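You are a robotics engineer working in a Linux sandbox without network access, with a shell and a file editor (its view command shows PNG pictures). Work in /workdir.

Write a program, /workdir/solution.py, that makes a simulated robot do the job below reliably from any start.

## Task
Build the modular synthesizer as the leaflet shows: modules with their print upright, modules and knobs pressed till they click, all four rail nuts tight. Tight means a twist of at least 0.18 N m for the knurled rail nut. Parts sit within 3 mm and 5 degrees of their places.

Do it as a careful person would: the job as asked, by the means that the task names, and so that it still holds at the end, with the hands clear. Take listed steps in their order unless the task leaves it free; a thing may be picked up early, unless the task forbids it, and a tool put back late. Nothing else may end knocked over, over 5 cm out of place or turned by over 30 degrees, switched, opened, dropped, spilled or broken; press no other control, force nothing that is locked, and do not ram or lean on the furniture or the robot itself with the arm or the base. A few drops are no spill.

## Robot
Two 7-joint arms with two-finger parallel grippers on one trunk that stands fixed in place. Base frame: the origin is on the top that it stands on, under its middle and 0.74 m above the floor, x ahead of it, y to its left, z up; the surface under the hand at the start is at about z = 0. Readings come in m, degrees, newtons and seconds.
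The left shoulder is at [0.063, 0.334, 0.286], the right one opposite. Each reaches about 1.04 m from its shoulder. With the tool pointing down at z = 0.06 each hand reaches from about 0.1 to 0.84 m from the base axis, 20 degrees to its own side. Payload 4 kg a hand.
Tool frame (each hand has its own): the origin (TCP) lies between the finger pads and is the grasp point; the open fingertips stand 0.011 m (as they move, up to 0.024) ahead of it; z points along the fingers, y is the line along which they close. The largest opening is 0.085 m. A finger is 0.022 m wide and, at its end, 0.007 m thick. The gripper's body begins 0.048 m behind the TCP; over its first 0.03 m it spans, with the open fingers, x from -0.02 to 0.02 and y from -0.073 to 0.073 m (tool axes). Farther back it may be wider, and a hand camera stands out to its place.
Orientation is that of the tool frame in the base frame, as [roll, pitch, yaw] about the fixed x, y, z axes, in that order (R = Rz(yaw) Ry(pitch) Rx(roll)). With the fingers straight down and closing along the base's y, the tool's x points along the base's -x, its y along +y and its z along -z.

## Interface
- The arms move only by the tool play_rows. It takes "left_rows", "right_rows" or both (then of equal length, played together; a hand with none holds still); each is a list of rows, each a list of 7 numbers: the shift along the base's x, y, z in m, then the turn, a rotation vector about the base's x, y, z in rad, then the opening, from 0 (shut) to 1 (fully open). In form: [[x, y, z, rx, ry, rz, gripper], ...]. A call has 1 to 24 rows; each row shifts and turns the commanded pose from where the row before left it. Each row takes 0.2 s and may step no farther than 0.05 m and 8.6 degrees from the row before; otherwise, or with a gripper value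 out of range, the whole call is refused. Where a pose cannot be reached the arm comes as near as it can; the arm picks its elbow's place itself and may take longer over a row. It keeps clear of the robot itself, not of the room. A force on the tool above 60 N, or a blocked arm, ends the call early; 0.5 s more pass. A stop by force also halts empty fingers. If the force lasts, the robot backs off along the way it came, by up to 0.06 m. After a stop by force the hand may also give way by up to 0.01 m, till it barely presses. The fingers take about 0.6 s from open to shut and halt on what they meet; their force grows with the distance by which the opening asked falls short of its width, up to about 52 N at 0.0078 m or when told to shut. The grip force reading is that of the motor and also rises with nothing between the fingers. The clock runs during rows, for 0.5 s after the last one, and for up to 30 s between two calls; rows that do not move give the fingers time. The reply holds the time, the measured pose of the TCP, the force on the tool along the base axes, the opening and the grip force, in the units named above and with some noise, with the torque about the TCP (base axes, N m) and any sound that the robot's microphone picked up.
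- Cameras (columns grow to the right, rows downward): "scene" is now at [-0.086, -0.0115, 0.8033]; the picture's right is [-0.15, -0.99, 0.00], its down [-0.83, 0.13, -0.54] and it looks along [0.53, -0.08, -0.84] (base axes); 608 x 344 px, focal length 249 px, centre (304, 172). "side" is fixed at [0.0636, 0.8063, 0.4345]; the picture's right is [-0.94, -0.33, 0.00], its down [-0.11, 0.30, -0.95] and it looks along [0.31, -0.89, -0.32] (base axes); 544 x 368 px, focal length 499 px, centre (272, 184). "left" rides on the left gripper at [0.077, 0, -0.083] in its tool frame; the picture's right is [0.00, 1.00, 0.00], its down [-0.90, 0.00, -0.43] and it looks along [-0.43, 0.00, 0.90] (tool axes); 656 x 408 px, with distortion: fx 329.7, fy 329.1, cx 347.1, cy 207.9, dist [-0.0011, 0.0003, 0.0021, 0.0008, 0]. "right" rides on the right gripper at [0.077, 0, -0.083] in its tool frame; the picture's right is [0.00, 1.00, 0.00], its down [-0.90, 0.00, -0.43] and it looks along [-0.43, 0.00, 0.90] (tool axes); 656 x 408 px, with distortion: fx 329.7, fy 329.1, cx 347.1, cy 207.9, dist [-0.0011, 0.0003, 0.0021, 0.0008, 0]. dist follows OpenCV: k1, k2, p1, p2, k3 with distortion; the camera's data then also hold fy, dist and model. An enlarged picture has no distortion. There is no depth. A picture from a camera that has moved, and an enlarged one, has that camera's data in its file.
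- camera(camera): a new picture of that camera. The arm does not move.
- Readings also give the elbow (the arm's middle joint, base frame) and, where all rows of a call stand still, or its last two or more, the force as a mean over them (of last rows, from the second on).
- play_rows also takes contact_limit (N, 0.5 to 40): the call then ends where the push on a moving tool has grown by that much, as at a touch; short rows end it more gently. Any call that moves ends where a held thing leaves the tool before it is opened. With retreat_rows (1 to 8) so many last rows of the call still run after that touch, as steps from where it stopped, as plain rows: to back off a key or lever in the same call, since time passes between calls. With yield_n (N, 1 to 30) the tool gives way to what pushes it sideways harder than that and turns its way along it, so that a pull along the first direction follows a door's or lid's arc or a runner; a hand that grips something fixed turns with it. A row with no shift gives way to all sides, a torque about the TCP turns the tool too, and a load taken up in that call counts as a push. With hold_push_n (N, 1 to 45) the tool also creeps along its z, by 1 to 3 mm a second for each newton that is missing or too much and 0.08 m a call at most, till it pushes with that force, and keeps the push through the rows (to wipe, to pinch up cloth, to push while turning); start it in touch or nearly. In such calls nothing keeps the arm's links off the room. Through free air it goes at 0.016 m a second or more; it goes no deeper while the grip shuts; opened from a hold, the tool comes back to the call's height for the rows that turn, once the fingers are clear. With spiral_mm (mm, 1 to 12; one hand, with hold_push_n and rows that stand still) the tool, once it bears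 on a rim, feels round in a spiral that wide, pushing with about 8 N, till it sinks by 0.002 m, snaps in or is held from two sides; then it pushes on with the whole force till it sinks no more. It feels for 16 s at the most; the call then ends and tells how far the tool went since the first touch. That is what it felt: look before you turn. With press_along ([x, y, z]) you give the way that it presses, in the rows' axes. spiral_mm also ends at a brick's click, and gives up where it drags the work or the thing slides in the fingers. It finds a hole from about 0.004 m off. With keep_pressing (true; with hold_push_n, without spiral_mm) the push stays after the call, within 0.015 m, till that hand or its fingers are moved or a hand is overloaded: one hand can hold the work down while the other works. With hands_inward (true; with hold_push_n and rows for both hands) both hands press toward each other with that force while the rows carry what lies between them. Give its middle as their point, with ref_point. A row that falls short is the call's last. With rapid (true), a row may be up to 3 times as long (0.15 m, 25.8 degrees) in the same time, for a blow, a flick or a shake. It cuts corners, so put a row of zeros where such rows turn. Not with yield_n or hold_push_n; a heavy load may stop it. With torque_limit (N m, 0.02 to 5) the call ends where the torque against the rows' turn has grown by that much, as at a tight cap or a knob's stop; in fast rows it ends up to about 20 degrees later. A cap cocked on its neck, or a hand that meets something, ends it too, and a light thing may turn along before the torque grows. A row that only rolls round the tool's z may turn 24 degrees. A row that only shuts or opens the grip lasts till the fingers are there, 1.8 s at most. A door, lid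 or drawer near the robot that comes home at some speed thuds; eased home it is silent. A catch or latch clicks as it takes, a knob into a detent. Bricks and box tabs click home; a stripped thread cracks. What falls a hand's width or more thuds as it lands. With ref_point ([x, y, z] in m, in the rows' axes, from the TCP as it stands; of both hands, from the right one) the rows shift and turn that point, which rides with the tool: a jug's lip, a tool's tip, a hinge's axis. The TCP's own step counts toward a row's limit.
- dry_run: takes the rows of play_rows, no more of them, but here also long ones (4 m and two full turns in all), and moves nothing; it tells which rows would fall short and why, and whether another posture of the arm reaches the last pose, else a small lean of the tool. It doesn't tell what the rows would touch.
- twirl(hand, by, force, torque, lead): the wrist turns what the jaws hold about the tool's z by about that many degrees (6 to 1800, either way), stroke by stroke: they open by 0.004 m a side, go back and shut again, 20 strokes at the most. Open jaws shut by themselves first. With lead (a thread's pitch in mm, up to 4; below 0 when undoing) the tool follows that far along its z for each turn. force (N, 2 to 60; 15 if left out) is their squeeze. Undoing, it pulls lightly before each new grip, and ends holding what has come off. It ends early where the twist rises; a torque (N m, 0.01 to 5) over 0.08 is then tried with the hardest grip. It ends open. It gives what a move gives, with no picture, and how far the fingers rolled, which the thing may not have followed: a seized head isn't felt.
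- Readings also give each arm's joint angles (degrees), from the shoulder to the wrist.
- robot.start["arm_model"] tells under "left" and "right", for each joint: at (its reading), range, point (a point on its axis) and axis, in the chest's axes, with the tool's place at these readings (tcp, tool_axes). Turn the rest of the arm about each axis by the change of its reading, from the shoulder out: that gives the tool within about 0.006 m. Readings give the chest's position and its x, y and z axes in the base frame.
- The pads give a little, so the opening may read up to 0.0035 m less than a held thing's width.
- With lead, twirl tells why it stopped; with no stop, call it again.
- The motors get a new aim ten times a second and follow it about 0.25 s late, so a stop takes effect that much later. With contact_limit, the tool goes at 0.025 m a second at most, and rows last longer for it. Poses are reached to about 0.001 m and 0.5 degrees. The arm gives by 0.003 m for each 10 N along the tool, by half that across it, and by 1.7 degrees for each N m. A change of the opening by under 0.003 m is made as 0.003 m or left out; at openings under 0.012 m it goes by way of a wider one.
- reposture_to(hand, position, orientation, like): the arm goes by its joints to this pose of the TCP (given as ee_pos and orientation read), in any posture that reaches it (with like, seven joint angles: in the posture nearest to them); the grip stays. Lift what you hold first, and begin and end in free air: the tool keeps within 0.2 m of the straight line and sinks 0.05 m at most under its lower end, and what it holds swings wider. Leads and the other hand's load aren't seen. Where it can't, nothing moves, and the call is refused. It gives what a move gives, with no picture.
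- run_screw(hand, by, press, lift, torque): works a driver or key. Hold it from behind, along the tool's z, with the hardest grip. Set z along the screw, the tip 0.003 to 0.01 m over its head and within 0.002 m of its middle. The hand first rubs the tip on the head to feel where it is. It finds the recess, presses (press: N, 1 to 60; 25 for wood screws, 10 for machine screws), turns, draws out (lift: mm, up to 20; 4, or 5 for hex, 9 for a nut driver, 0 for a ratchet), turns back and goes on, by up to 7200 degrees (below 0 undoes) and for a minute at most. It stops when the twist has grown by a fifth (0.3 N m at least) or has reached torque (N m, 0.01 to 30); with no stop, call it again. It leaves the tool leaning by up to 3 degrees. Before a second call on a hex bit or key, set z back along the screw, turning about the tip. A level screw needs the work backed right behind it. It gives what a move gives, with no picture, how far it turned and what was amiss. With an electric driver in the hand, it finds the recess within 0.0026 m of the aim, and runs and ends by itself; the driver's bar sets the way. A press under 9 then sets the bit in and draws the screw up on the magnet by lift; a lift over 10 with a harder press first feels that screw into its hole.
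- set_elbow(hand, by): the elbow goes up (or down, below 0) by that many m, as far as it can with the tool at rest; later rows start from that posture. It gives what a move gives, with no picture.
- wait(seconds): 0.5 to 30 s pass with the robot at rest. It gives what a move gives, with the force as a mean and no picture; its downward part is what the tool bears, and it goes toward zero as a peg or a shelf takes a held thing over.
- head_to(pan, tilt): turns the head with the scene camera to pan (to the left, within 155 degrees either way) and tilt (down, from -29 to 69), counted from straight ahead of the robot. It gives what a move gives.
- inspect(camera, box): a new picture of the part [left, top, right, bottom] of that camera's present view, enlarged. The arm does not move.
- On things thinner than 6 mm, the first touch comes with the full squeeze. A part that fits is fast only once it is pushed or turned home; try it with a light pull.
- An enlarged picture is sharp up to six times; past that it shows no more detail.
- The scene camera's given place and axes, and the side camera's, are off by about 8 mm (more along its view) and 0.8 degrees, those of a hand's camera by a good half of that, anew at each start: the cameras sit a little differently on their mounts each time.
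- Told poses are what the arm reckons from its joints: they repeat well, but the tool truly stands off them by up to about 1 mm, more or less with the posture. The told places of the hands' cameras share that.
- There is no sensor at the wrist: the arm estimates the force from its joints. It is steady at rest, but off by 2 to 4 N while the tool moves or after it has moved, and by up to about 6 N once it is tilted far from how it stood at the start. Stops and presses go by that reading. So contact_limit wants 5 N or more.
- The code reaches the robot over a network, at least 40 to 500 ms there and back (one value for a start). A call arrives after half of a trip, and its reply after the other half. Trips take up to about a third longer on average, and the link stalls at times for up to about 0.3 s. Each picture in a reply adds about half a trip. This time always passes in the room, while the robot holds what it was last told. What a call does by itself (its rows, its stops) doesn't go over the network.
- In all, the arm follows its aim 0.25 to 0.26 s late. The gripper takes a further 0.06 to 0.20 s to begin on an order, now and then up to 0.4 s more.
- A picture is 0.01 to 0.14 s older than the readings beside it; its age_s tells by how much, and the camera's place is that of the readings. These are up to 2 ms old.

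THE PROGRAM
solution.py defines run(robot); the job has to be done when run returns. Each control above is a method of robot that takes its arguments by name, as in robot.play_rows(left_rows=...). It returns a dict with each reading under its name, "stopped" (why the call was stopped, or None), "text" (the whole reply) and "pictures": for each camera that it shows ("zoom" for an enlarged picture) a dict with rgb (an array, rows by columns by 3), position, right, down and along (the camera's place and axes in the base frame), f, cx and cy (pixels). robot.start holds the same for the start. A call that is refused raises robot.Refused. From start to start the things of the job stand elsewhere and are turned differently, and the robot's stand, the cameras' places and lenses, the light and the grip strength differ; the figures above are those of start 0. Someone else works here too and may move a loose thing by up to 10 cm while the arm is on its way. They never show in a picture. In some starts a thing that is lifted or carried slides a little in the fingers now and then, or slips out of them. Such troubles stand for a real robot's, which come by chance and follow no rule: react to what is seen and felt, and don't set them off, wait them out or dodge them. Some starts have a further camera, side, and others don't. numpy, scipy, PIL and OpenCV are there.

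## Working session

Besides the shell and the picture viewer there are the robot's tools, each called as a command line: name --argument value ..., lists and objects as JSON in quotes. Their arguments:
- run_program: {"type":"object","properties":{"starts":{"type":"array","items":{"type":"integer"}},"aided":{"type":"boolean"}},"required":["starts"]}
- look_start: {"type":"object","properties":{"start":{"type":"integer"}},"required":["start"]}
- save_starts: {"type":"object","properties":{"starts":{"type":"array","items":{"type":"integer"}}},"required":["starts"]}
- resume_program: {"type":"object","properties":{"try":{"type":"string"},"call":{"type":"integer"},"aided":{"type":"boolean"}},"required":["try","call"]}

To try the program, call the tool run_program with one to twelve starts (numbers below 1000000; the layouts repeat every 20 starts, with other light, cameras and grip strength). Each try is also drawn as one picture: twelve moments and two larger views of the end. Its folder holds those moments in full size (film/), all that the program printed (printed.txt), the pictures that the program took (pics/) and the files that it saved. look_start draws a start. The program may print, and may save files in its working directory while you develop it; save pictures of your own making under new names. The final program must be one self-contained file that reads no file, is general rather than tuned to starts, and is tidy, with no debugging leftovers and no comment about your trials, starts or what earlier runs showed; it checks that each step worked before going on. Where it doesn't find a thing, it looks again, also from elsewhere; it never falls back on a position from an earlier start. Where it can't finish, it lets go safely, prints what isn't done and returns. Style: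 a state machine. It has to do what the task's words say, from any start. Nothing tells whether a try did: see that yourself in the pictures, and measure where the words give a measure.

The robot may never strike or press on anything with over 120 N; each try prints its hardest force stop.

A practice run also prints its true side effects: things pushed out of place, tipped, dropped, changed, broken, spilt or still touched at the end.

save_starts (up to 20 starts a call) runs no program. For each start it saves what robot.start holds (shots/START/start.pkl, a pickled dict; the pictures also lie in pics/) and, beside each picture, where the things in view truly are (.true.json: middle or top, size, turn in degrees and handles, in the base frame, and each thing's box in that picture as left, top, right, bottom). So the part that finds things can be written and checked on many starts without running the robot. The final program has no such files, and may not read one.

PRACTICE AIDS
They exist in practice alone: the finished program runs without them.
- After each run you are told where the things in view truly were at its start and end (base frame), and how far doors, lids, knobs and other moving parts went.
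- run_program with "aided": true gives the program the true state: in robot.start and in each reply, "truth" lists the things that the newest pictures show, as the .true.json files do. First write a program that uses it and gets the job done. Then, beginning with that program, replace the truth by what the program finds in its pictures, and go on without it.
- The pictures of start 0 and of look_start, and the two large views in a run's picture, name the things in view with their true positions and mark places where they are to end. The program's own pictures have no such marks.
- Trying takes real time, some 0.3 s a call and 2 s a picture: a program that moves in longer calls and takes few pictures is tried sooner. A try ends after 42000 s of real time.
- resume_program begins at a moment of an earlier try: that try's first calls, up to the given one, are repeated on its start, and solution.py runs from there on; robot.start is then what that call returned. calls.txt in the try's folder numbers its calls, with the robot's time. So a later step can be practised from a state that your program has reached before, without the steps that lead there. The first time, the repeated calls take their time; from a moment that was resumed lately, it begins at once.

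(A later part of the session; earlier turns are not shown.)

run_program --starts '[97,99,100,101,102,103,104,105,107,108,109,111]'

```text
start 97: the program ran to its end; ended at 2064 s after 934 calls; force stops 0; side effects: none; picture: runs/030_start97/film.png
truly, at the start (base frame, m): module case middle [0.35, -0.25, 0.046], turned -90.0 degrees; clamp rail middle [0.475, -0.25, 0.017], turned -91.0 degrees; clamp rail middle [0.525, -0.25, 0.017], turned -89.0 degrees; oscillator module middle [0.495, 0.191, 0.035], turned -104.0 degrees; wobbler module middle [0.343, 0.167, 0.035], turned 63.0 degrees; filter module middle [0.479, 0.05, 0.035], turned -22.0 degrees; envelope module middle [0.575, -0.658, 0.035], turned 163.0 degrees; output module middle [0.32, -0.015, 0.035], turned -90.0 degrees; knurled rail nut middle [0.515, -0.497, 0.019], turned -149.0 degrees; knurled rail nut middle [0.58, -0.559, 0.019], turned 147.0 degrees; knurled rail nut middle [0.439, -0.504, 0.019], turned -122.0 degrees; knurled rail nut middle [0.473, -0.641, 0.019], turned -61.0 degrees; module knob middle [0.237, -0.578, 0.02], turned 113.0 degrees; module knob middle [0.394, -0.52, 0.02], turned -131.0 degrees; module knob middle [0.4, -0.59, 0.02], turned 97.0 degrees; module knob middle [0.188, -0.423, 0.009], turned -18.0 degrees
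truly, at the end (base frame, m): module case middle [0.35, -0.25, 0.046], turned -90.0 degrees; clamp rail middle [0.29, -0.249, 0.063], turned -90.0 degrees; clamp rail middle [0.412, -0.25, 0.063], turned -90.0 degrees; oscillator module middle [0.351, -0.154, 0.053], turned -90.0 degrees; wobbler module middle [0.35, -0.204, 0.053], turned -90.0 degrees; filter module middle [0.35, -0.253, 0.053], turned -90.0 degrees; envelope module middle [0.35, -0.306, 0.053], turned -90.0 degrees; output module middle [0.35, -0.354, 0.053], turned -90.0 degrees; knurled rail nut middle [0.411, -0.109, 0.076], turned -174.0 degrees; knurled rail nut middle [0.411, -0.391, 0.076], turned 120.0 degrees; knurled rail nut middle [0.29, -0.109, 0.076], turned 136.0 degrees; knurled rail nut middle [0.29, -0.391, 0.076], turned 36.0 degrees; module knob middle [0.386, -0.306, 0.068], turned -90.0 degrees; module knob middle [0.386, -0.205, 0.068], turned -90.0 degrees; module knob middle [0.386, -0.253, 0.068], turned -91.0 degrees; module knob middle [0.386, -0.354, 0.068], turned -90.0 degrees
seat: the knob has turned in the fingers
The synthesizer is built.

start 99: the program ran to its end; ended at 2487 s after 1097 calls; force stops 0; side effects: none; picture: runs/030_start99/film.png
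truly, at the start (base frame, m): module case middle [0.35, -0.25, 0.046], turned -90.0 degrees; clamp rail middle [0.475, -0.25, 0.017], turned -91.0 degrees; clamp rail middle [0.525, -0.25, 0.017], turned -89.0 degrees; oscillator module middle [0.485, -0.005, 0.035], turned -90.0 degrees; wobbler module middle [0.291, 0.105, 0.035], turned 43.0 degrees; filter module middle [0.533, 0.133, 0.035], turned 169.0 degrees; envelope module middle [0.485, -0.485, 0.035], turned -90.0 degrees; output module middle [0.32, -0.015, 0.035], turned -90.0 degrees; knurled rail nut middle [0.43, -0.699, 0.019], turned 57.0 degrees; knurled rail nut middle [0.584, -0.625, 0.019], turned -42.0 degrees; knurled rail nut middle [0.456, -0.565, 0.019], turned -58.0 degrees; knurled rail nut middle [0.453, -0.646, 0.019], turned -47.0 degrees; module knob middle [0.191, -0.556, 0.009], turned 158.0 degrees; module knob middle [0.195, -0.453, 0.009], turned 127.0 degrees; module knob middle [0.321, -0.505, 0.02], turned -31.0 degrees; module knob middle [0.246, -0.673, 0.02], turned 55.0 degrees
truly, at the end (base frame, m): module case middle [0.35, -0.25, 0.046], turned -90.0 degrees; clamp rail middle [0.289, -0.249, 0.063], turned -90.0 degrees; clamp rail middle [0.41, -0.25, 0.063], turned -90.0 degrees; oscillator module middle [0.35, -0.153, 0.053], turned -90.0 degrees; wobbler module middle [0.35, -0.204, 0.053], turned -90.0 degrees; filter module middle [0.35, -0.252, 0.053], turned -90.0 degrees; envelope module middle [0.35, -0.306, 0.053], turned -90.0 degrees; output module middle [0.35, -0.354, 0.053], turned -90.0 degrees; knurled rail nut middle [0.411, -0.391, 0.076], turned 32.0 degrees; knurled rail nut middle [0.41, -0.109, 0.076], turned -65.0 degrees; knurled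 rail nut middle [0.289, -0.109, 0.076], turned -171.0 degrees; knurled rail nut middle [0.29, -0.391, 0.076], turned 27.0 degrees; module knob middle [0.314, -0.252, 0.068], turned -89.0 degrees; module knob middle [0.314, -0.306, 0.068], turned -90.0 degrees; module knob middle [0.386, -0.153, 0.068], turned -91.0 degrees; module knob middle [0.386, -0.252, 0.068], turned -90.0 degrees
seat: the knob has turned in the fingers
stage: the right hand was stopped: stopped in row 4 (right hand): the held thing left the tool; the commanded pose is now the measured one
seat: the knob has turned in the fingers
The synthesizer is built.

start 100: the program ran to its end; ended at 1979 s after 900 calls; force stops 0; side effects: none; picture: runs/030_start100/film.png
truly, at the start (base frame, m): module case middle [0.35, -0.15, 0.046], turned -90.0 degrees; clamp rail middle [0.475, -0.15, 0.017], turned -91.0 degrees; clamp rail middle [0.525, -0.15, 0.017], turned -89.0 degrees; oscillator module middle [0.507, 0.086, 0.035], turned -24.0 degrees; wobbler module middle [0.342, 0.27, 0.035], turned 24.0 degrees; filter module middle [0.482, 0.277, 0.035], turned -138.0 degrees; envelope module middle [0.485, -0.385, 0.035], turned -90.0 degrees; output module middle [0.32, 0.085, 0.035], turned -90.0 degrees; knurled rail nut middle [0.439, -0.452, 0.019], turned -172.0 degrees; knurled rail nut middle [0.457, -0.563, 0.019], turned -95.0 degrees; knurled rail nut middle [0.585, -0.505, 0.019], turned 157.0 degrees; knurled rail nut middle [0.552, -0.576, 0.019], turned 161.0 degrees; module knob middle [0.22, -0.375, 0.009], turned -24.0 degrees; module knob middle [0.332, -0.591, 0.02], turned -1.0 degrees; module knob middle [0.398, -0.458, 0.02], turned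 122.0 degrees; module knob middle [0.22, -0.537, 0.009], turned -175.0 degrees
truly, at the end (base frame, m): module case middle [0.35, -0.15, 0.046], turned -90.0 degrees; clamp rail middle [0.289, -0.151, 0.063], turned 90.0 degrees; clamp rail middle [0.411, -0.15, 0.063], turned -90.0 degrees; oscillator module middle [0.35, -0.054, 0.053], turned -90.0 degrees; wobbler module middle [0.35, -0.104, 0.053], turned -90.0 degrees; filter module middle [0.35, -0.153, 0.053], turned -90.0 degrees; envelope module middle [0.35, -0.206, 0.053], turned -90.0 degrees; output module middle [0.35, -0.254, 0.053], turned -90.0 degrees; knurled rail nut middle [0.29, -0.009, 0.076], turned 109.0 degrees; knurled rail nut middle [0.411, -0.009, 0.076], turned -89.0 degrees; knurled rail nut middle [0.41, -0.291, 0.076], turned 133.0 degrees; knurled rail nut middle [0.289, -0.291, 0.076], turned -77.0 degrees; module knob middle [0.386, -0.153, 0.068], turned -91.0 degrees; module knob middle [0.386, -0.206, 0.068], turned -87.0 degrees; module knob middle [0.386, -0.054, 0.068], turned -90.0 degrees; module knob middle [0.314, -0.153, 0.068], turned -90.0 degrees
approach: the knob is not where it was
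seat: the knob has turned in the fingers
The synthesizer is built.

start 101: the program ran to its end; ended at 2143 s after 1049 calls; force stops 0; side effects: none; picture: runs/030_start101/film.png
truly, at the start (base frame, m): module case middle [0.35, -0.1, 0.046], turned -90.0 degrees; clamp rail middle [0.475, -0.1, 0.017], turned -91.0 degrees; clamp rail middle [0.519, -0.136, 0.017], turned 92.0 degrees; oscillator module middle [0.485, 0.145, 0.035], turned -90.0 degrees; wobbler module middle [0.27, 0.285, 0.035], turned -161.0 degrees; filter module middle [0.425, 0.339, 0.035], turned 83.0 degrees; envelope module middle [0.485, -0.335, 0.035], turned -90.0 degrees; output module middle [0.32, 0.135, 0.035], turned -90.0 degrees; knurled rail nut middle [0.462, -0.527, 0.019], turned -102.0 degrees; knurled rail nut middle [0.509, -0.565, 0.013], turned 4.0 degrees; knurled rail nut middle [0.568, -0.429, 0.019], turned -165.0 degrees; knurled rail nut middle [0.507, -0.448, 0.019], turned -153.0 degrees; module knob middle [0.394, -0.37, 0.02], turned -147.0 degrees; module knob middle [0.239, -0.347, 0.02], turned -113.0 degrees; module knob middle [0.19, -0.448, 0.009], turned -109.0 degrees; module knob middle [0.329, -0.323, 0.02], turned -115.0 degrees
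truly, at the end (base frame, m): module case middle [0.351, -0.1, 0.046], turned -90.0 degrees; clamp rail middle [0.411, -0.101, 0.063], turned -90.0 degrees; clamp rail middle [0.29, -0.1, 0.063], turned -90.0 degrees; oscillator module middle [0.351, -0.003, 0.053], turned -90.0 degrees; wobbler module middle [0.351, -0.054, 0.053], turned -90.0 degrees; filter module middle [0.351, -0.102, 0.053], turned -90.0 degrees; envelope module middle [0.351, -0.156, 0.053], turned -90.0 degrees; output module middle [0.35, -0.204, 0.053], turned -90.0 degrees; knurled rail nut middle [0.29, -0.241, 0.076], turned 23.0 degrees; knurled rail nut middle [0.411, 0.041, 0.076], turned -20.0 degrees; knurled rail nut middle [0.411, -0.241, 0.076], turned 170.0 degrees; knurled rail nut middle [0.29, 0.041, 0.076], turned 84.0 degrees; module knob middle [0.315, -0.003, 0.068], turned -89.0 degrees; module knob middle [0.387, -0.103, 0.068], turned -89.0 degrees; module knob middle [0.387, -0.156, 0.068], turned -90.0 degrees; module knob middle [0.387, -0.004, 0.068], turned -90.0 degrees
The synthesizer is built.

start 102: the program ran to its end; ended at 2434 s after 1009 calls; force stops 0; side effects: none; picture: runs/030_start102/film.png
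truly, at the start (base frame, m): module case middle [0.35, -0.15, 0.046], turned -90.0 degrees; clamp rail middle [0.475, -0.15, 0.017], turned -91.0 degrees; clamp rail middle [0.525, -0.15, 0.017], turned -89.0 degrees; oscillator module middle [0.485, 0.095, 0.035], turned -90.0 degrees; wobbler module middle [0.352, 0.221, 0.035], turned 148.0 degrees; filter module middle [0.517, 0.285, 0.035], turned 62.0 degrees; envelope module middle [0.485, -0.385, 0.035], turned -90.0 degrees; output module middle [0.32, 0.085, 0.035], turned -90.0 degrees; knurled rail nut middle [0.599, -0.542, 0.009], turned 69.0 degrees; knurled rail nut middle [0.51, -0.567, 0.019], turned -33.0 degrees; knurled rail nut middle [0.475, -0.468, 0.019], turned 80.0 degrees; knurled rail nut middle [0.549, -0.455, 0.019], turned 84.0 degrees; module knob middle [0.245, -0.479, 0.02], turned -128.0 degrees; module knob middle [0.202, -0.563, 0.009], turned 87.0 degrees; module knob middle [0.216, -0.418, 0.009], turned -155.0 degrees; module knob middle [0.335, -0.43, 0.02], turned -99.0 degrees
truly, at the end (base frame, m): module case middle [0.35, -0.15, 0.046], turned -90.0 degrees; clamp rail middle [0.29, -0.15, 0.063], turned 90.0 degrees; clamp rail middle [0.411, -0.149, 0.063], turned -90.0 degrees; oscillator module middle [0.35, -0.053, 0.053], turned -90.0 degrees; wobbler module middle [0.35, -0.104, 0.053], turned -90.0 degrees; filter module middle [0.35, -0.152, 0.053], turned -90.0 degrees; envelope module middle [0.35, -0.206, 0.053], turned -90.0 degrees; output module middle [0.35, -0.254, 0.053], turned -90.0 degrees; knurled rail nut middle [0.411, -0.009, 0.076], turned 85.0 degrees; knurled rail nut middle [0.29, -0.291, 0.076], turned 69.0 degrees; knurled rail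 nut middle [0.29, -0.009, 0.076], turned -31.0 degrees; knurled rail nut middle [0.411, -0.291, 0.076], turned 62.0 degrees; module knob middle [0.386, -0.104, 0.068], turned -90.0 degrees; module knob middle [0.386, -0.254, 0.068], turned -90.0 degrees; module knob middle [0.386, -0.206, 0.068], turned -88.0 degrees; module knob middle [0.314, -0.152, 0.068], turned -89.0 degrees
approach: the rail nut is not where it was
The synthesizer is built.

start 103: the program ran to its end; ended at 2178 s after 946 calls; force stops 0; side effects: none; picture: runs/030_start103/film.png
truly, at the start (base frame, m): module case middle [0.35, 0.15, 0.046], turned -90.0 degrees; clamp rail middle [0.475, 0.15, 0.017], turned -91.0 degrees; clamp rail middle [0.525, 0.15, 0.017], turned -89.0 degrees; oscillator module middle [0.515, 0.411, 0.035], turned -95.0 degrees; wobbler module middle [0.234, 0.49, 0.035], turned -55.0 degrees; filter module middle [0.428, 0.593, 0.035], turned 104.0 degrees; envelope module middle [0.485, -0.085, 0.035], turned -90.0 degrees; output module middle [0.32, 0.385, 0.035], turned -90.0 degrees; knurled rail nut middle [0.501, -0.309, 0.01], turned 115.0 degrees; knurled rail nut middle [0.557, -0.277, 0.019], turned -45.0 degrees; knurled rail nut middle [0.582, -0.128, 0.019], turned 142.0 degrees; knurled rail nut middle [0.525, -0.15, 0.019], turned -109.0 degrees; module knob middle [0.245, -0.162, 0.02], turned -7.0 degrees; module knob middle [0.2, -0.157, 0.009], turned -76.0 degrees; module knob middle [0.366, -0.102, 0.02], turned -122.0 degrees; module knob middle [0.208, -0.097, 0.009], turned 134.0 degrees
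truly, at the end (base frame, m): module case middle [0.351, 0.15, 0.046], turned -90.0 degrees; clamp rail middle [0.411, 0.15, 0.063], turned 90.0 degrees; clamp rail middle [0.29, 0.149, 0.063], turned 90.0 degrees; oscillator module middle [0.351, 0.246, 0.053], turned -90.0 degrees; wobbler module middle [0.351, 0.195, 0.053], turned -90.0 degrees; filter module middle [0.351, 0.147, 0.053], turned -90.0 degrees; envelope module middle [0.35, 0.094, 0.053], turned -90.0 degrees; output module middle [0.35, 0.046, 0.053], turned -90.0 degrees; knurled rail nut middle [0.411, 0.009, 0.076], turned -173.0 degrees; knurled rail nut middle [0.29, 0.291, 0.076], turned -97.0 degrees; knurled rail nut middle [0.29, 0.009, 0.076], turned 165.0 degrees; knurled rail nut middle [0.411, 0.291, 0.076], turned -176.0 degrees; module knob middle [0.387, 0.195, 0.068], turned -90.0 degrees; module knob middle [0.387, 0.147, 0.068], turned -91.0 degrees; module knob middle [0.387, 0.246, 0.068], turned -90.0 degrees; module knob middle [0.386, 0.046, 0.068], turned -90.0 degrees
approach: the envelope module is not where it was
The synthesizer is built.

start 104: the program ran to its end; ended at 2323 s after 1114 calls; force stops 0; side effects: none; picture: runs/030_start104/film.png
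truly, at the start (base frame, m): module case middle [0.35, -0.05, 0.046], turned -90.0 degrees; clamp rail middle [0.475, -0.05, 0.017], turned -91.0 degrees; clamp rail middle [0.525, -0.05, 0.017], turned -89.0 degrees; oscillator module middle [0.493, 0.241, 0.035], turned 74.0 degrees; wobbler module middle [0.219, 0.282, 0.033], turned 104.0 degrees; filter module middle [0.443, 0.374, 0.035], turned 64.0 degrees; envelope module middle [0.485, -0.285, 0.035], turned -90.0 degrees; output module middle [0.32, 0.185, 0.035], turned -90.0 degrees; knurled rail nut middle [0.459, -0.478, 0.019], turned -12.0 degrees; knurled rail nut middle [0.495, -0.36, 0.019], turned 94.0 degrees; knurled rail nut middle [0.569, -0.351, 0.019], turned -94.0 degrees; knurled rail nut middle [0.58, -0.461, 0.019], turned -174.0 degrees; module knob middle [0.195, -0.368, 0.009], turned 12.0 degrees; module knob middle [0.363, -0.511, 0.009], turned -26.0 degrees; module knob middle [0.25, -0.485, 0.02], turned 67.0 degrees; module knob middle [0.389, -0.328, 0.02], turned -29.0 degrees
truly, at the end (base frame, m): module case middle [0.35, -0.05, 0.046], turned -90.0 degrees; clamp rail middle [0.41, -0.051, 0.063], turned -90.0 degrees; clamp rail middle [0.29, -0.05, 0.063], turned -90.0 degrees; oscillator module middle [0.35, 0.046, 0.053], turned -90.0 degrees; wobbler module middle [0.35, -0.005, 0.053], turned -90.0 degrees; filter module middle [0.35, -0.053, 0.053], turned -90.0 degrees; envelope module middle [0.35, -0.106, 0.053], turned -90.0 degrees; output module middle [0.35, -0.154, 0.053], turned -90.0 degrees; knurled rail nut middle [0.411, -0.191, 0.076], turned 28.0 degrees; knurled rail nut middle [0.29, 0.091, 0.076], turned 102.0 degrees; knurled rail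 nut middle [0.411, 0.091, 0.076], turned -119.0 degrees; knurled rail nut middle [0.29, -0.191, 0.076], turned 136.0 degrees; module knob middle [0.386, -0.106, 0.068], turned -91.0 degrees; module knob middle [0.386, -0.154, 0.068], turned -89.0 degrees; module knob middle [0.314, -0.106, 0.068], turned -91.0 degrees; module knob middle [0.386, -0.005, 0.068], turned -89.0 degrees
grasp: the wobbler module was not lifted: stopped in row 5 (left hand): the held thing left the tool; the commanded pose is now the measured one
approach: the output module is not where it was
The synthesizer is built.

start 105: the program ran to its end; ended at 2497 s after 1058 calls; force stops 0; side effects: none; picture: runs/030_start105/film.png
truly, at the start (base frame, m): module case middle [0.35, -0.15, 0.046], turned -90.0 degrees; clamp rail middle [0.475, -0.15, 0.017], turned -91.0 degrees; clamp rail middle [0.525, -0.15, 0.017], turned -89.0 degrees; oscillator module middle [0.485, 0.095, 0.035], turned -90.0 degrees; wobbler module middle [0.32, 0.255, 0.035], turned -44.0 degrees; filter module middle [0.502, 0.253, 0.035], turned -12.0 degrees; envelope module middle [0.43, -0.557, 0.035], turned -11.0 degrees; output module middle [0.32, 0.085, 0.035], turned -90.0 degrees; knurled rail nut middle [0.571, -0.5, 0.019], turned -78.0 degrees; knurled rail nut middle [0.512, -0.61, 0.011], turned 180.0 degrees; knurled rail nut middle [0.521, -0.499, 0.019], turned 100.0 degrees; knurled rail nut middle [0.58, -0.557, 0.019], turned 12.0 degrees; module knob middle [0.212, -0.589, 0.009], turned 69.0 degrees; module knob middle [0.322, -0.614, 0.009], turned 180.0 degrees; module knob middle [0.197, -0.539, 0.009], turned -57.0 degrees; module knob middle [0.306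, -0.362, 0.02], turned -85.0 degrees
truly, at the end (base frame, m): module case middle [0.351, -0.15, 0.046], turned -90.0 degrees; clamp rail middle [0.289, -0.149, 0.063], turned 90.0 degrees; clamp rail middle [0.411, -0.15, 0.063], turned -90.0 degrees; oscillator module middle [0.351, -0.054, 0.053], turned -90.0 degrees; wobbler module middle [0.351, -0.104, 0.053], turned -90.0 degrees; filter module middle [0.351, -0.153, 0.053], turned -90.0 degrees; envelope module middle [0.351, -0.206, 0.053], turned -90.0 degrees; output module middle [0.35, -0.254, 0.053], turned -90.0 degrees; knurled rail nut middle [0.411, -0.291, 0.076], turned -99.0 degrees; knurled rail nut middle [0.29, -0.009, 0.076], turned 61.0 degrees; knurled rail nut middle [0.411, -0.009, 0.076], turned 72.0 degrees; knurled rail nut middle [0.29, -0.291, 0.076], turned 127.0 degrees; module knob middle [0.315, -0.053, 0.068], turned -89.0 degrees; module knob middle [0.386, -0.254, 0.068], turned -90.0 degrees; module knob middle [0.315, -0.206, 0.068], turned -91.0 degrees; module knob middle [0.387, -0.054, 0.068], turned -90.0 degrees
The synthesizer is built.

start 107: the program ran to its end; ended at 2267 s after 962 calls; force stops 0; side effects: none; picture: runs/030_start107/film.png
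truly, at the start (base frame, m): module case middle [0.35, 0.15, 0.046], turned -90.0 degrees; clamp rail middle [0.475, 0.15, 0.017], turned -91.0 degrees; clamp rail middle [0.525, 0.15, 0.017], turned -89.0 degrees; oscillator module middle [0.485, 0.395, 0.035], turned -90.0 degrees; wobbler module middle [0.312, 0.544, 0.035], turned -106.0 degrees; filter module middle [0.52, 0.546, 0.035], turned 60.0 degrees; envelope module middle [0.542, -0.124, 0.035], turned -105.0 degrees; output module middle [0.32, 0.385, 0.035], turned -90.0 degrees; knurled rail nut middle [0.501, -0.222, 0.019], turned -31.0 degrees; knurled rail nut middle [0.49, -0.288, 0.019], turned 58.0 degrees; knurled rail nut middle [0.612, -0.21, 0.013], turned 83.0 degrees; knurled rail nut middle [0.554, -0.198, 0.019], turned -72.0 degrees; module knob middle [0.269, -0.292, 0.02], turned 138.0 degrees; module knob middle [0.209, -0.052, 0.009], turned 128.0 degrees; module knob middle [0.376, -0.272, 0.02], turned 162.0 degrees; module knob middle [0.241, -0.197, 0.02], turned 10.0 degrees
truly, at the end (base frame, m): module case middle [0.351, 0.15, 0.046], turned -90.0 degrees; clamp rail middle [0.412, 0.149, 0.063], turned 90.0 degrees; clamp rail middle [0.29, 0.15, 0.063], turned -90.0 degrees; oscillator module middle [0.351, 0.246, 0.053], turned -90.0 degrees; wobbler module middle [0.351, 0.195, 0.053], turned -90.0 degrees; filter module middle [0.351, 0.147, 0.053], turned -90.0 degrees; envelope module middle [0.351, 0.094, 0.053], turned -90.0 degrees; output module middle [0.351, 0.045, 0.053], turned -90.0 degrees; knurled rail nut middle [0.29, 0.291, 0.076], turned -43.0 degrees; knurled rail nut middle [0.411, 0.291, 0.076], turned -5.0 degrees; knurled rail nut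 middle [0.29, 0.009, 0.076], turned -30.0 degrees; knurled rail nut middle [0.411, 0.009, 0.076], turned -94.0 degrees; module knob middle [0.387, 0.045, 0.068], turned -90.0 degrees; module knob middle [0.315, 0.094, 0.068], turned -91.0 degrees; module knob middle [0.387, 0.094, 0.068], turned -89.0 degrees; module knob middle [0.315, 0.147, 0.068], turned -92.0 degrees
The synthesizer is built.

start 108: the program ran to its end; ended at 2306 s after 1015 calls; force stops 0; side effects: none; picture: runs/030_start108/film.png
truly, at the start (base frame, m): module case middle [0.3, 0.0, 0.046], turned -90.0 degrees; clamp rail middle [0.425, 0.0, 0.017], turned -91.0 degrees; clamp rail middle [0.475, 0.0, 0.017], turned -89.0 degrees; oscillator module middle [0.455, 0.234, 0.035], turned -41.0 degrees; wobbler module middle [0.231, 0.325, 0.035], turned 64.0 degrees; filter module middle [0.437, 0.421, 0.035], turned 58.0 degrees; envelope module middle [0.51, -0.256, 0.035], turned -173.0 degrees; output module middle [0.27, 0.235, 0.035], turned -90.0 degrees; knurled rail nut middle [0.391, -0.37, 0.019], turned 90.0 degrees; knurled rail nut middle [0.464, -0.424, 0.019], turned -162.0 degrees; knurled rail nut middle [0.438, -0.245, 0.019], turned -25.0 degrees; knurled rail nut middle [0.429, -0.313, 0.019], turned -148.0 degrees; module knob middle [0.271, -0.261, 0.02], turned -32.0 degrees; module knob middle [0.366, -0.48, 0.009], turned -8.0 degrees; module knob middle [0.364, -0.42, 0.02], turned 99.0 degrees; module knob middle [0.186, -0.423, 0.02], turned 131.0 degrees
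truly, at the end (base frame, m): module case middle [0.301, -0.001, 0.046], turned -90.0 degrees; clamp rail middle [0.24, -0.001, 0.063], turned -90.0 degrees; clamp rail middle [0.361, -0.001, 0.063], turned -90.0 degrees; oscillator module middle [0.301, 0.096, 0.053], turned -90.0 degrees; wobbler module middle [0.301, 0.045, 0.053], turned -90.0 degrees; filter module middle [0.301, -0.003, 0.053], turned -90.0 degrees; envelope module middle [0.301, -0.056, 0.053], turned -90.0 degrees; output module middle [0.3, -0.105, 0.053], turned -90.0 degrees; knurled rail nut middle [0.361, -0.142, 0.076], turned 34.0 degrees; knurled rail nut middle [0.24, -0.141, 0.076], turned -155.0 degrees; knurled rail nut middle [0.24, 0.141, 0.076], turned -137.0 degrees; knurled rail nut middle [0.361, 0.14, 0.076], turned 160.0 degrees; module knob middle [0.265, 0.096, 0.068], turned -89.0 degrees; module knob middle [0.336, -0.105, 0.068], turned -89.0 degrees; module knob middle [0.337, -0.003, 0.068], turned -89.0 degrees; module knob middle [0.265, -0.056, 0.068], turned -90.0 degrees
The synthesizer is built.

start 109: the program ran to its end; ended at 2470 s after 1151 calls; force stops 0; side effects: none; picture: runs/030_start109/film.png
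truly, at the start (base frame, m): module case middle [0.36, -0.225, 0.046], turned -89.0 degrees; clamp rail middle [0.475, -0.25, 0.017], turned -91.0 degrees; clamp rail middle [0.525, -0.25, 0.017], turned -89.0 degrees; oscillator module middle [0.485, -0.005, 0.035], turned -90.0 degrees; wobbler module middle [0.288, 0.084, 0.035], turned 46.0 degrees; filter module middle [0.457, 0.161, 0.035], turned -63.0 degrees; envelope module middle [0.519, -0.581, 0.035], turned 174.0 degrees; output module middle [0.32, -0.015, 0.035], turned -90.0 degrees; knurled rail nut middle [0.604, -0.612, 0.013], turned 89.0 degrees; knurled rail nut middle [0.501, -0.691, 0.019], turned -179.0 degrees; knurled rail nut middle [0.551, -0.713, 0.013], turned -177.0 degrees; knurled rail nut middle [0.45, -0.685, 0.019], turned -128.0 degrees; module knob middle [0.329, -0.506, 0.02], turned -93.0 degrees; module knob middle [0.281, -0.62, 0.02], turned -33.0 degrees; module knob middle [0.395, -0.643, 0.02], turned 171.0 degrees; module knob middle [0.211, -0.441, 0.009], turned 20.0 degrees
truly, at the end (base frame, m): module case middle [0.36, -0.225, 0.046], turned -89.0 degrees; clamp rail middle [0.299, -0.226, 0.063], turned -89.0 degrees; clamp rail middle [0.42, -0.224, 0.063], turned -89.0 degrees; oscillator module middle [0.359, -0.129, 0.053], turned -89.0 degrees; wobbler module middle [0.36, -0.179, 0.053], turned -90.0 degrees; filter module middle [0.36, -0.228, 0.053], turned -89.0 degrees; envelope module middle [0.361, -0.281, 0.053], turned -89.0 degrees; output module middle [0.361, -0.329, 0.053], turned -89.0 degrees; knurled rail nut middle [0.298, -0.085, 0.076], turned 102.0 degrees; knurled rail nut middle [0.419, -0.083, 0.076], turned -176.0 degrees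; knurled rail nut middle [0.422, -0.365, 0.076], turned -168.0 degrees; knurled rail nut middle [0.301, -0.367, 0.076], turned 11.0 degrees; module knob middle [0.395, -0.128, 0.068], turned -87.0 degrees; module knob middle [0.325, -0.281, 0.068], turned -90.0 degrees; module knob middle [0.396, -0.179, 0.068], turned -89.0 degrees; module knob middle [0.324, -0.228, 0.068], turned -91.0 degrees
grasp: the filter module was not lifted: stopped in row 5 (left hand): the held thing left the tool; the commanded pose is now the measured one
align: the right hand was stopped: stopped in row 5 (right hand): the held thing left the tool; the commanded pose is now the measured one
The synthesizer is built.

start 111: the program ran to its end; ended at 2494 s after 1039 calls; force stops 0; side effects: none; picture: runs/030_start111/film.png
truly, at the start (base frame, m): module case middle [0.35, -0.15, 0.046], turned -90.0 degrees; clamp rail middle [0.475, -0.15, 0.017], turned -91.0 degrees; clamp rail middle [0.525, -0.15, 0.017], turned -89.0 degrees; oscillator module middle [0.52, 0.087, 0.035], turned -97.0 degrees; wobbler module middle [0.316, 0.191, 0.035], turned 83.0 degrees; filter module middle [0.517, 0.193, 0.035], turned -115.0 degrees; envelope module middle [0.519, -0.408, 0.035], turned 0.0 degrees; output module middle [0.32, 0.085, 0.035], turned -90.0 degrees; knurled rail nut middle [0.431, -0.377, 0.019], turned 24.0 degrees; knurled rail nut middle [0.548, -0.622, 0.013], turned 178.0 degrees; knurled rail nut middle [0.461, -0.585, 0.019], turned 45.0 degrees; knurled rail nut middle [0.577, -0.551, 0.019], turned -76.0 degrees; module knob middle [0.267, -0.468, 0.02], turned -35.0 degrees; module knob middle [0.387, -0.436, 0.02], turned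 78.0 degrees; module knob middle [0.316, -0.592, 0.02], turned -54.0 degrees; module knob middle [0.369, -0.479, 0.02], turned 84.0 degrees
truly, at the end (base frame, m): module case middle [0.35, -0.15, 0.046], turned -90.0 degrees; clamp rail middle [0.289, -0.149, 0.063], turned 90.0 degrees; clamp rail middle [0.41, -0.149, 0.063], turned -90.0 degrees; oscillator module middle [0.35, -0.053, 0.053], turned -90.0 degrees; wobbler module middle [0.35, -0.104, 0.053], turned -90.0 degrees; filter module middle [0.35, -0.152, 0.053], turned -90.0 degrees; envelope module middle [0.35, -0.205, 0.053], turned -90.0 degrees; output module middle [0.35, -0.254, 0.053], turned -90.0 degrees; knurled rail nut middle [0.29, -0.009, 0.076], turned -89.0 degrees; knurled rail nut middle [0.411, -0.009, 0.076], turned 170.0 degrees; knurled rail nut middle [0.289, -0.291, 0.076], turned 135.0 degrees; knurled rail nut middle [0.41, -0.291, 0.076], turned -96.0 degrees; module knob middle [0.314, -0.205, 0.068], turned -89.0 degrees; module knob middle [0.386, -0.104, 0.068], turned -90.0 degrees; module knob middle [0.386, -0.254, 0.068], turned -91.0 degrees; module knob middle [0.314, -0.152, 0.068], turned -90.0 degrees
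approach: the filter module is not where it was
The synthesizer is built.
```

View /workdir/runs/030_start109/film.png

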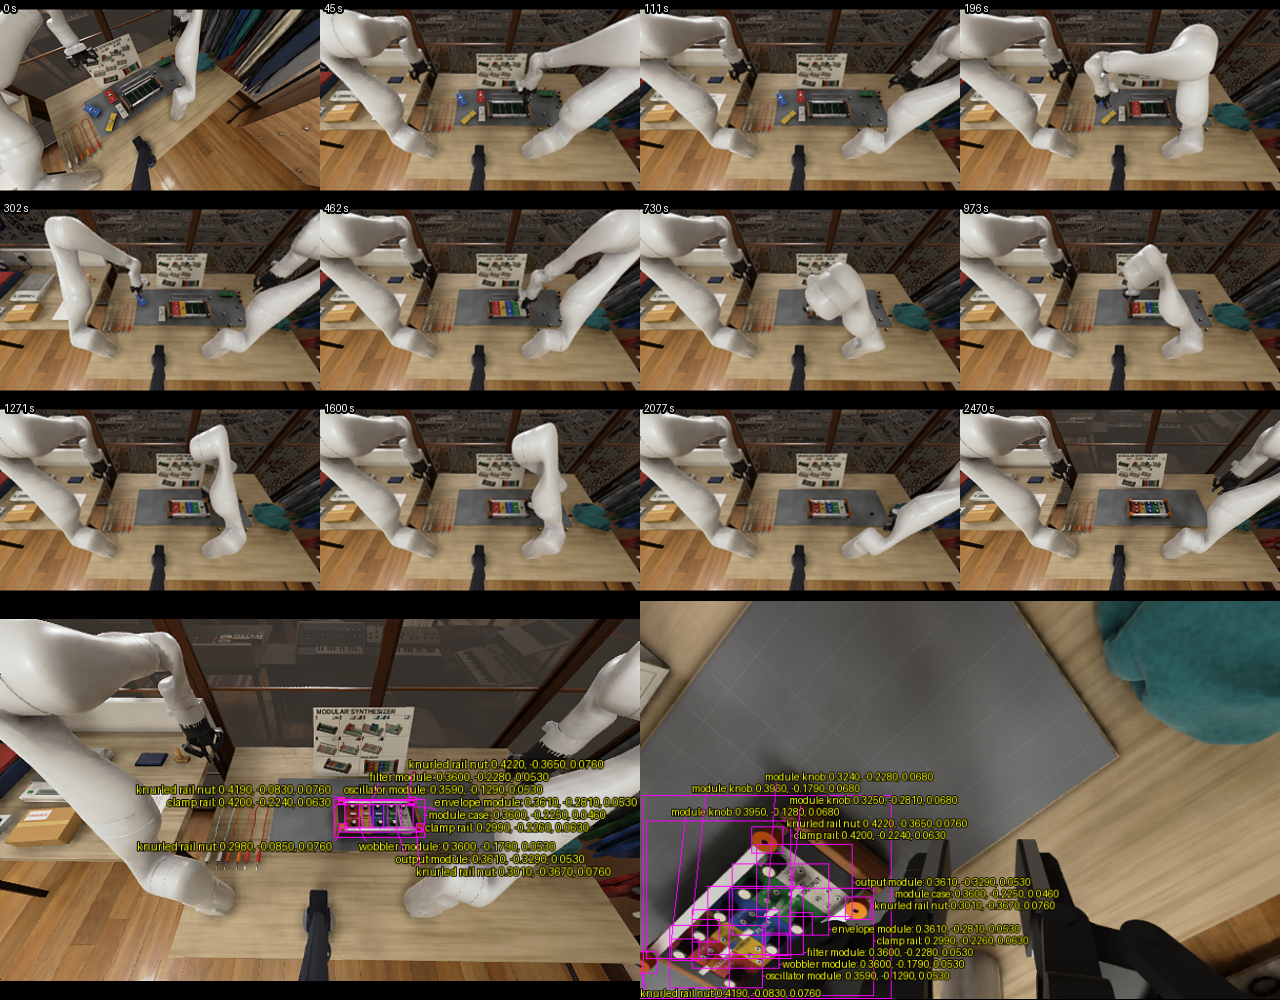

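```bash
cd /workdir; ls runs/030_start109 runs/030_start109/film; ls runs/030_start109/pics | tail -8; for s in 97 99 100 101 102 103 104 105 107 108 109 111; do echo == $s; cat runs/030_start$s/printed.txt; done
```

```text
runs/030_start109:
calls.txt
film
film.png
pics
printed.txt
solution.py

runs/030_start109/film:
00_0s.png
01_45s.png
02_111s.png
03_196s.png
04_302s.png
05_462s.png
06_730s.png
07_973s.png
08_1271s.png
09_1600s.png
10_2077s.png
11_2470s.png
988_zoom.json
988_zoom.png
991_zoom.json
991_zoom.png
998_zoom.json
998_zoom.png
999_zoom.json
999_zoom.png
== 97
seat: the knob has turned in the fingers
The synthesizer is built.
== 99
seat: the knob has turned in the fingers
stage: the right hand was stopped: stopped in row 4 (right hand): the held thing left the tool; the commanded pose is now the measured one
seat: the knob has turned in the fingers
The synthesizer is built.
== 100
approach: the knob is not where it was
seat: the knob has turned in the fingers
The synthesizer is built.
== 101
The synthesizer is built.
== 102
approach: the rail nut is not where it was
The synthesizer is built.
== 103
approach: the envelope module is not where it was
The synthesizer is built.
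== 104
grasp: the wobbler module was not lifted: stopped in row 5 (left hand): the held thing left the tool; the commanded pose is now the measured one
approach: the output module is not where it was
The synthesizer is built.
== 105
The synthesizer is built.
== 107
The synthesizer is built.
== 108
The synthesizer is built.
== 109
grasp: the filter module was not lifted: stopped in row 5 (left hand): the held thing left the tool; the commanded pose is now the measured one
align: the right hand was stopped: stopped in row 5 (right hand): the held thing left the tool; the commanded pose is now the measured one
The synthesizer is built.
== 111
approach: the filter module is not where it was
The synthesizer is built.
```

```bash
cd /workdir && for s in 97 99 100 101 102 103 104 105 107 108 109 111; do echo -n "$s: "; ls runs/030_start$s/pics/*.png | sed 's/.*\///' | sort -n | tail -4 | tr '\n' ' '; echo; done; tail -12 runs/030_start109/calls.txt | cut -c1-220; grep -n "def check\|def leave\|def inspect_all\|def verify" solution.py
```

```text
97: 982_zoom.png 987_zoom.png 993_zoom.png 994_zoom.png 
99: 1148_zoom.png 1156_zoom.png 1161_zoom.png 1162_zoom.png 
100: 945_zoom.png 951_zoom.png 957_zoom.png 958_zoom.png 
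101: 1098_zoom.png 1103_zoom.png 1109_zoom.png 1110_zoom.png 
102: 1063_zoom.png 1067_zoom.png 1073_zoom.png 1074_zoom.png 
103: 993_zoom.png 1001_zoom.png 1007_zoom.png 1008_zoom.png 
104: 1165_zoom.png 1170_zoom.png 1176_zoom.png 1177_zoom.png 
105: 1111_zoom.png 1115_zoom.png 1120_zoom.png 1121_zoom.png 
107: 1010_zoom.png 1014_zoom.png 1021_zoom.png 1022_zoom.png 
108: 1066_zoom.png 1071_zoom.png 1076_zoom.png 1077_zoom.png 
109: 1206_zoom.png 1210_zoom.png 1216_zoom.png 1217_zoom.png 
111: 1087_zoom.png 1094_zoom.png 1101_zoom.png 1102_zoom.png 
1140 2455.9 s play_rows
1141 2456.0 s inspect
1142 2457.8 s play_rows
1143 2459.5 s play_rows
1144 2460.9 s play_rows
1145 2463.0 s play_rows
1146 2464.5 s play_rows
1147 2464.6 s inspect
1148 2465.0 s inspect
1149 2465.4 s dry_run
1150 2468.2 s play_rows
1151 2469.9 s set_elbow
2508:    def check(self):
2553:    def leave(self):
```

```bash
cd /workdir && sed -n 2495,2568p solution.py; python - <<'E'
import glob,os,json
from PIL import Image, ImageDraw
S=[97,99,100,101,102,103,104,105,107,108,109,111]
for k,name in ((-1,'last'),(-2,'prev')):
    W,H=520,330
    M=Image.new('RGB',(W*3,H*4))
    for i,s in enumerate(S):
        f=sorted(glob.glob(f'runs/030_start{s}/pics/*.png'),key=lambda p:int(os.path.basename(p).split('_')[0]))[k]
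        im=Image.open(f).convert('RGB'); im.thumbnail((W,H))
        ImageDraw.Draw(im).text((4,4),str(s),fill=(255,255,0))
        M.paste(im,((i%3)*W,(i//3)*H))
    M.save(f'w/end_{name}.png')
E
```

```text
            self.back_off(hand)
        if np.linalg.norm(hand.pose[:3, 3] - tool[:3, 3]) > 0.012:
            self.travel(hand, shifted(tool, 0.05 * Z))
            hand.set_opening(NUT.width + 0.012)
            self.sight_case(hand)
            if not self.case.shows_fitted(hand.look(tool[:3, 3], 0.04), place, self.case.pose @ nut):
                self.reopen(place)
                raise Trouble(f"the {place.label} is not on its stud")
            tool = self.planner.twirling(hand, self.case.pose @ nut)
            hand.follow([tool], 0.004, contact_limit=10)
        hand.move([tool], 0.01, 3)
        hand.settle(tool, angle=0.5)

    def check(self):
        """Draws the hand up and sees that the part stayed in its place; else it is looked for as a loose one."""
        hand, place = self.hand, self.place
        self.back_off(hand, 0.06)
        self.sight_case(hand)
        goal = self.case.pose @ place.pose
        if not self.case.shows_fitted(hand.look(apply(goal, place.part.shape(0.05)), 0.03), place, goal):
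            self.reopen(place).fitted_at = place
            raise Trouble(f"the {place.label} does not show in its place")
        self.searches = 0
        return State.CHOOSE

    def reopen(self, place):
        place.filled = place.fast = False
        self.thing = Thing(place.part, self.case.pose @ place.pose, MEASURED)
        self.bench.loose.append(self.thing)
        return self.thing

    # when something went wrong

    def recover(self):
        """Gets the hand clear, and goes on from what is in it and under it."""
        if not self.surveyed:
            return State.LOCATE
        hand = self.rig.working or self.hand or self.rig.right
        if self.thing:
            self.thing.failures += 1
        if self.grip is not None and hand.holds(self.hold):
            self.misfits += 1
            if self.misfits > 4:
                self.put_down()
                return State.CHOOSE
            self.lift(0.04)
            return State.ALIGN if self.direct and self.misfits < 3 else State.STAGE
        lost, self.grip = self.grip is not None, None
        if lost:
            hand.set_opening(self.hold.opening)
        self.last_seen = hand.pose[:3, 3] * [1, 1, 0]
        if lost or hand.pose[2, 3] < 0.2:
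            self.back_off(hand)
            view = self.look_down(self.last_seen, 0.3, (tool_yaw(hand.pose), 180), (10, 22), [hand])
            if view:
                self.bench.take_in(view, astray=True)
        return State.CHOOSE

    def leave(self):
        """Lets go of anything still held, clears both hands away and tells what is not done."""
        try:
            if self.grip is not None:
                self.put_down()
            if self.rig.working:
                self.park(self.rig.working)
        except Exception as trouble:
            print(f"leave: {trouble}")
        missing = [place.label for place in self.case.places if not place.fast]
        print("Not done: " + ", ".join(missing) if missing else "The synthesizer is built.")
        return State.END


def run(robot):
    Job(robot).run()
```

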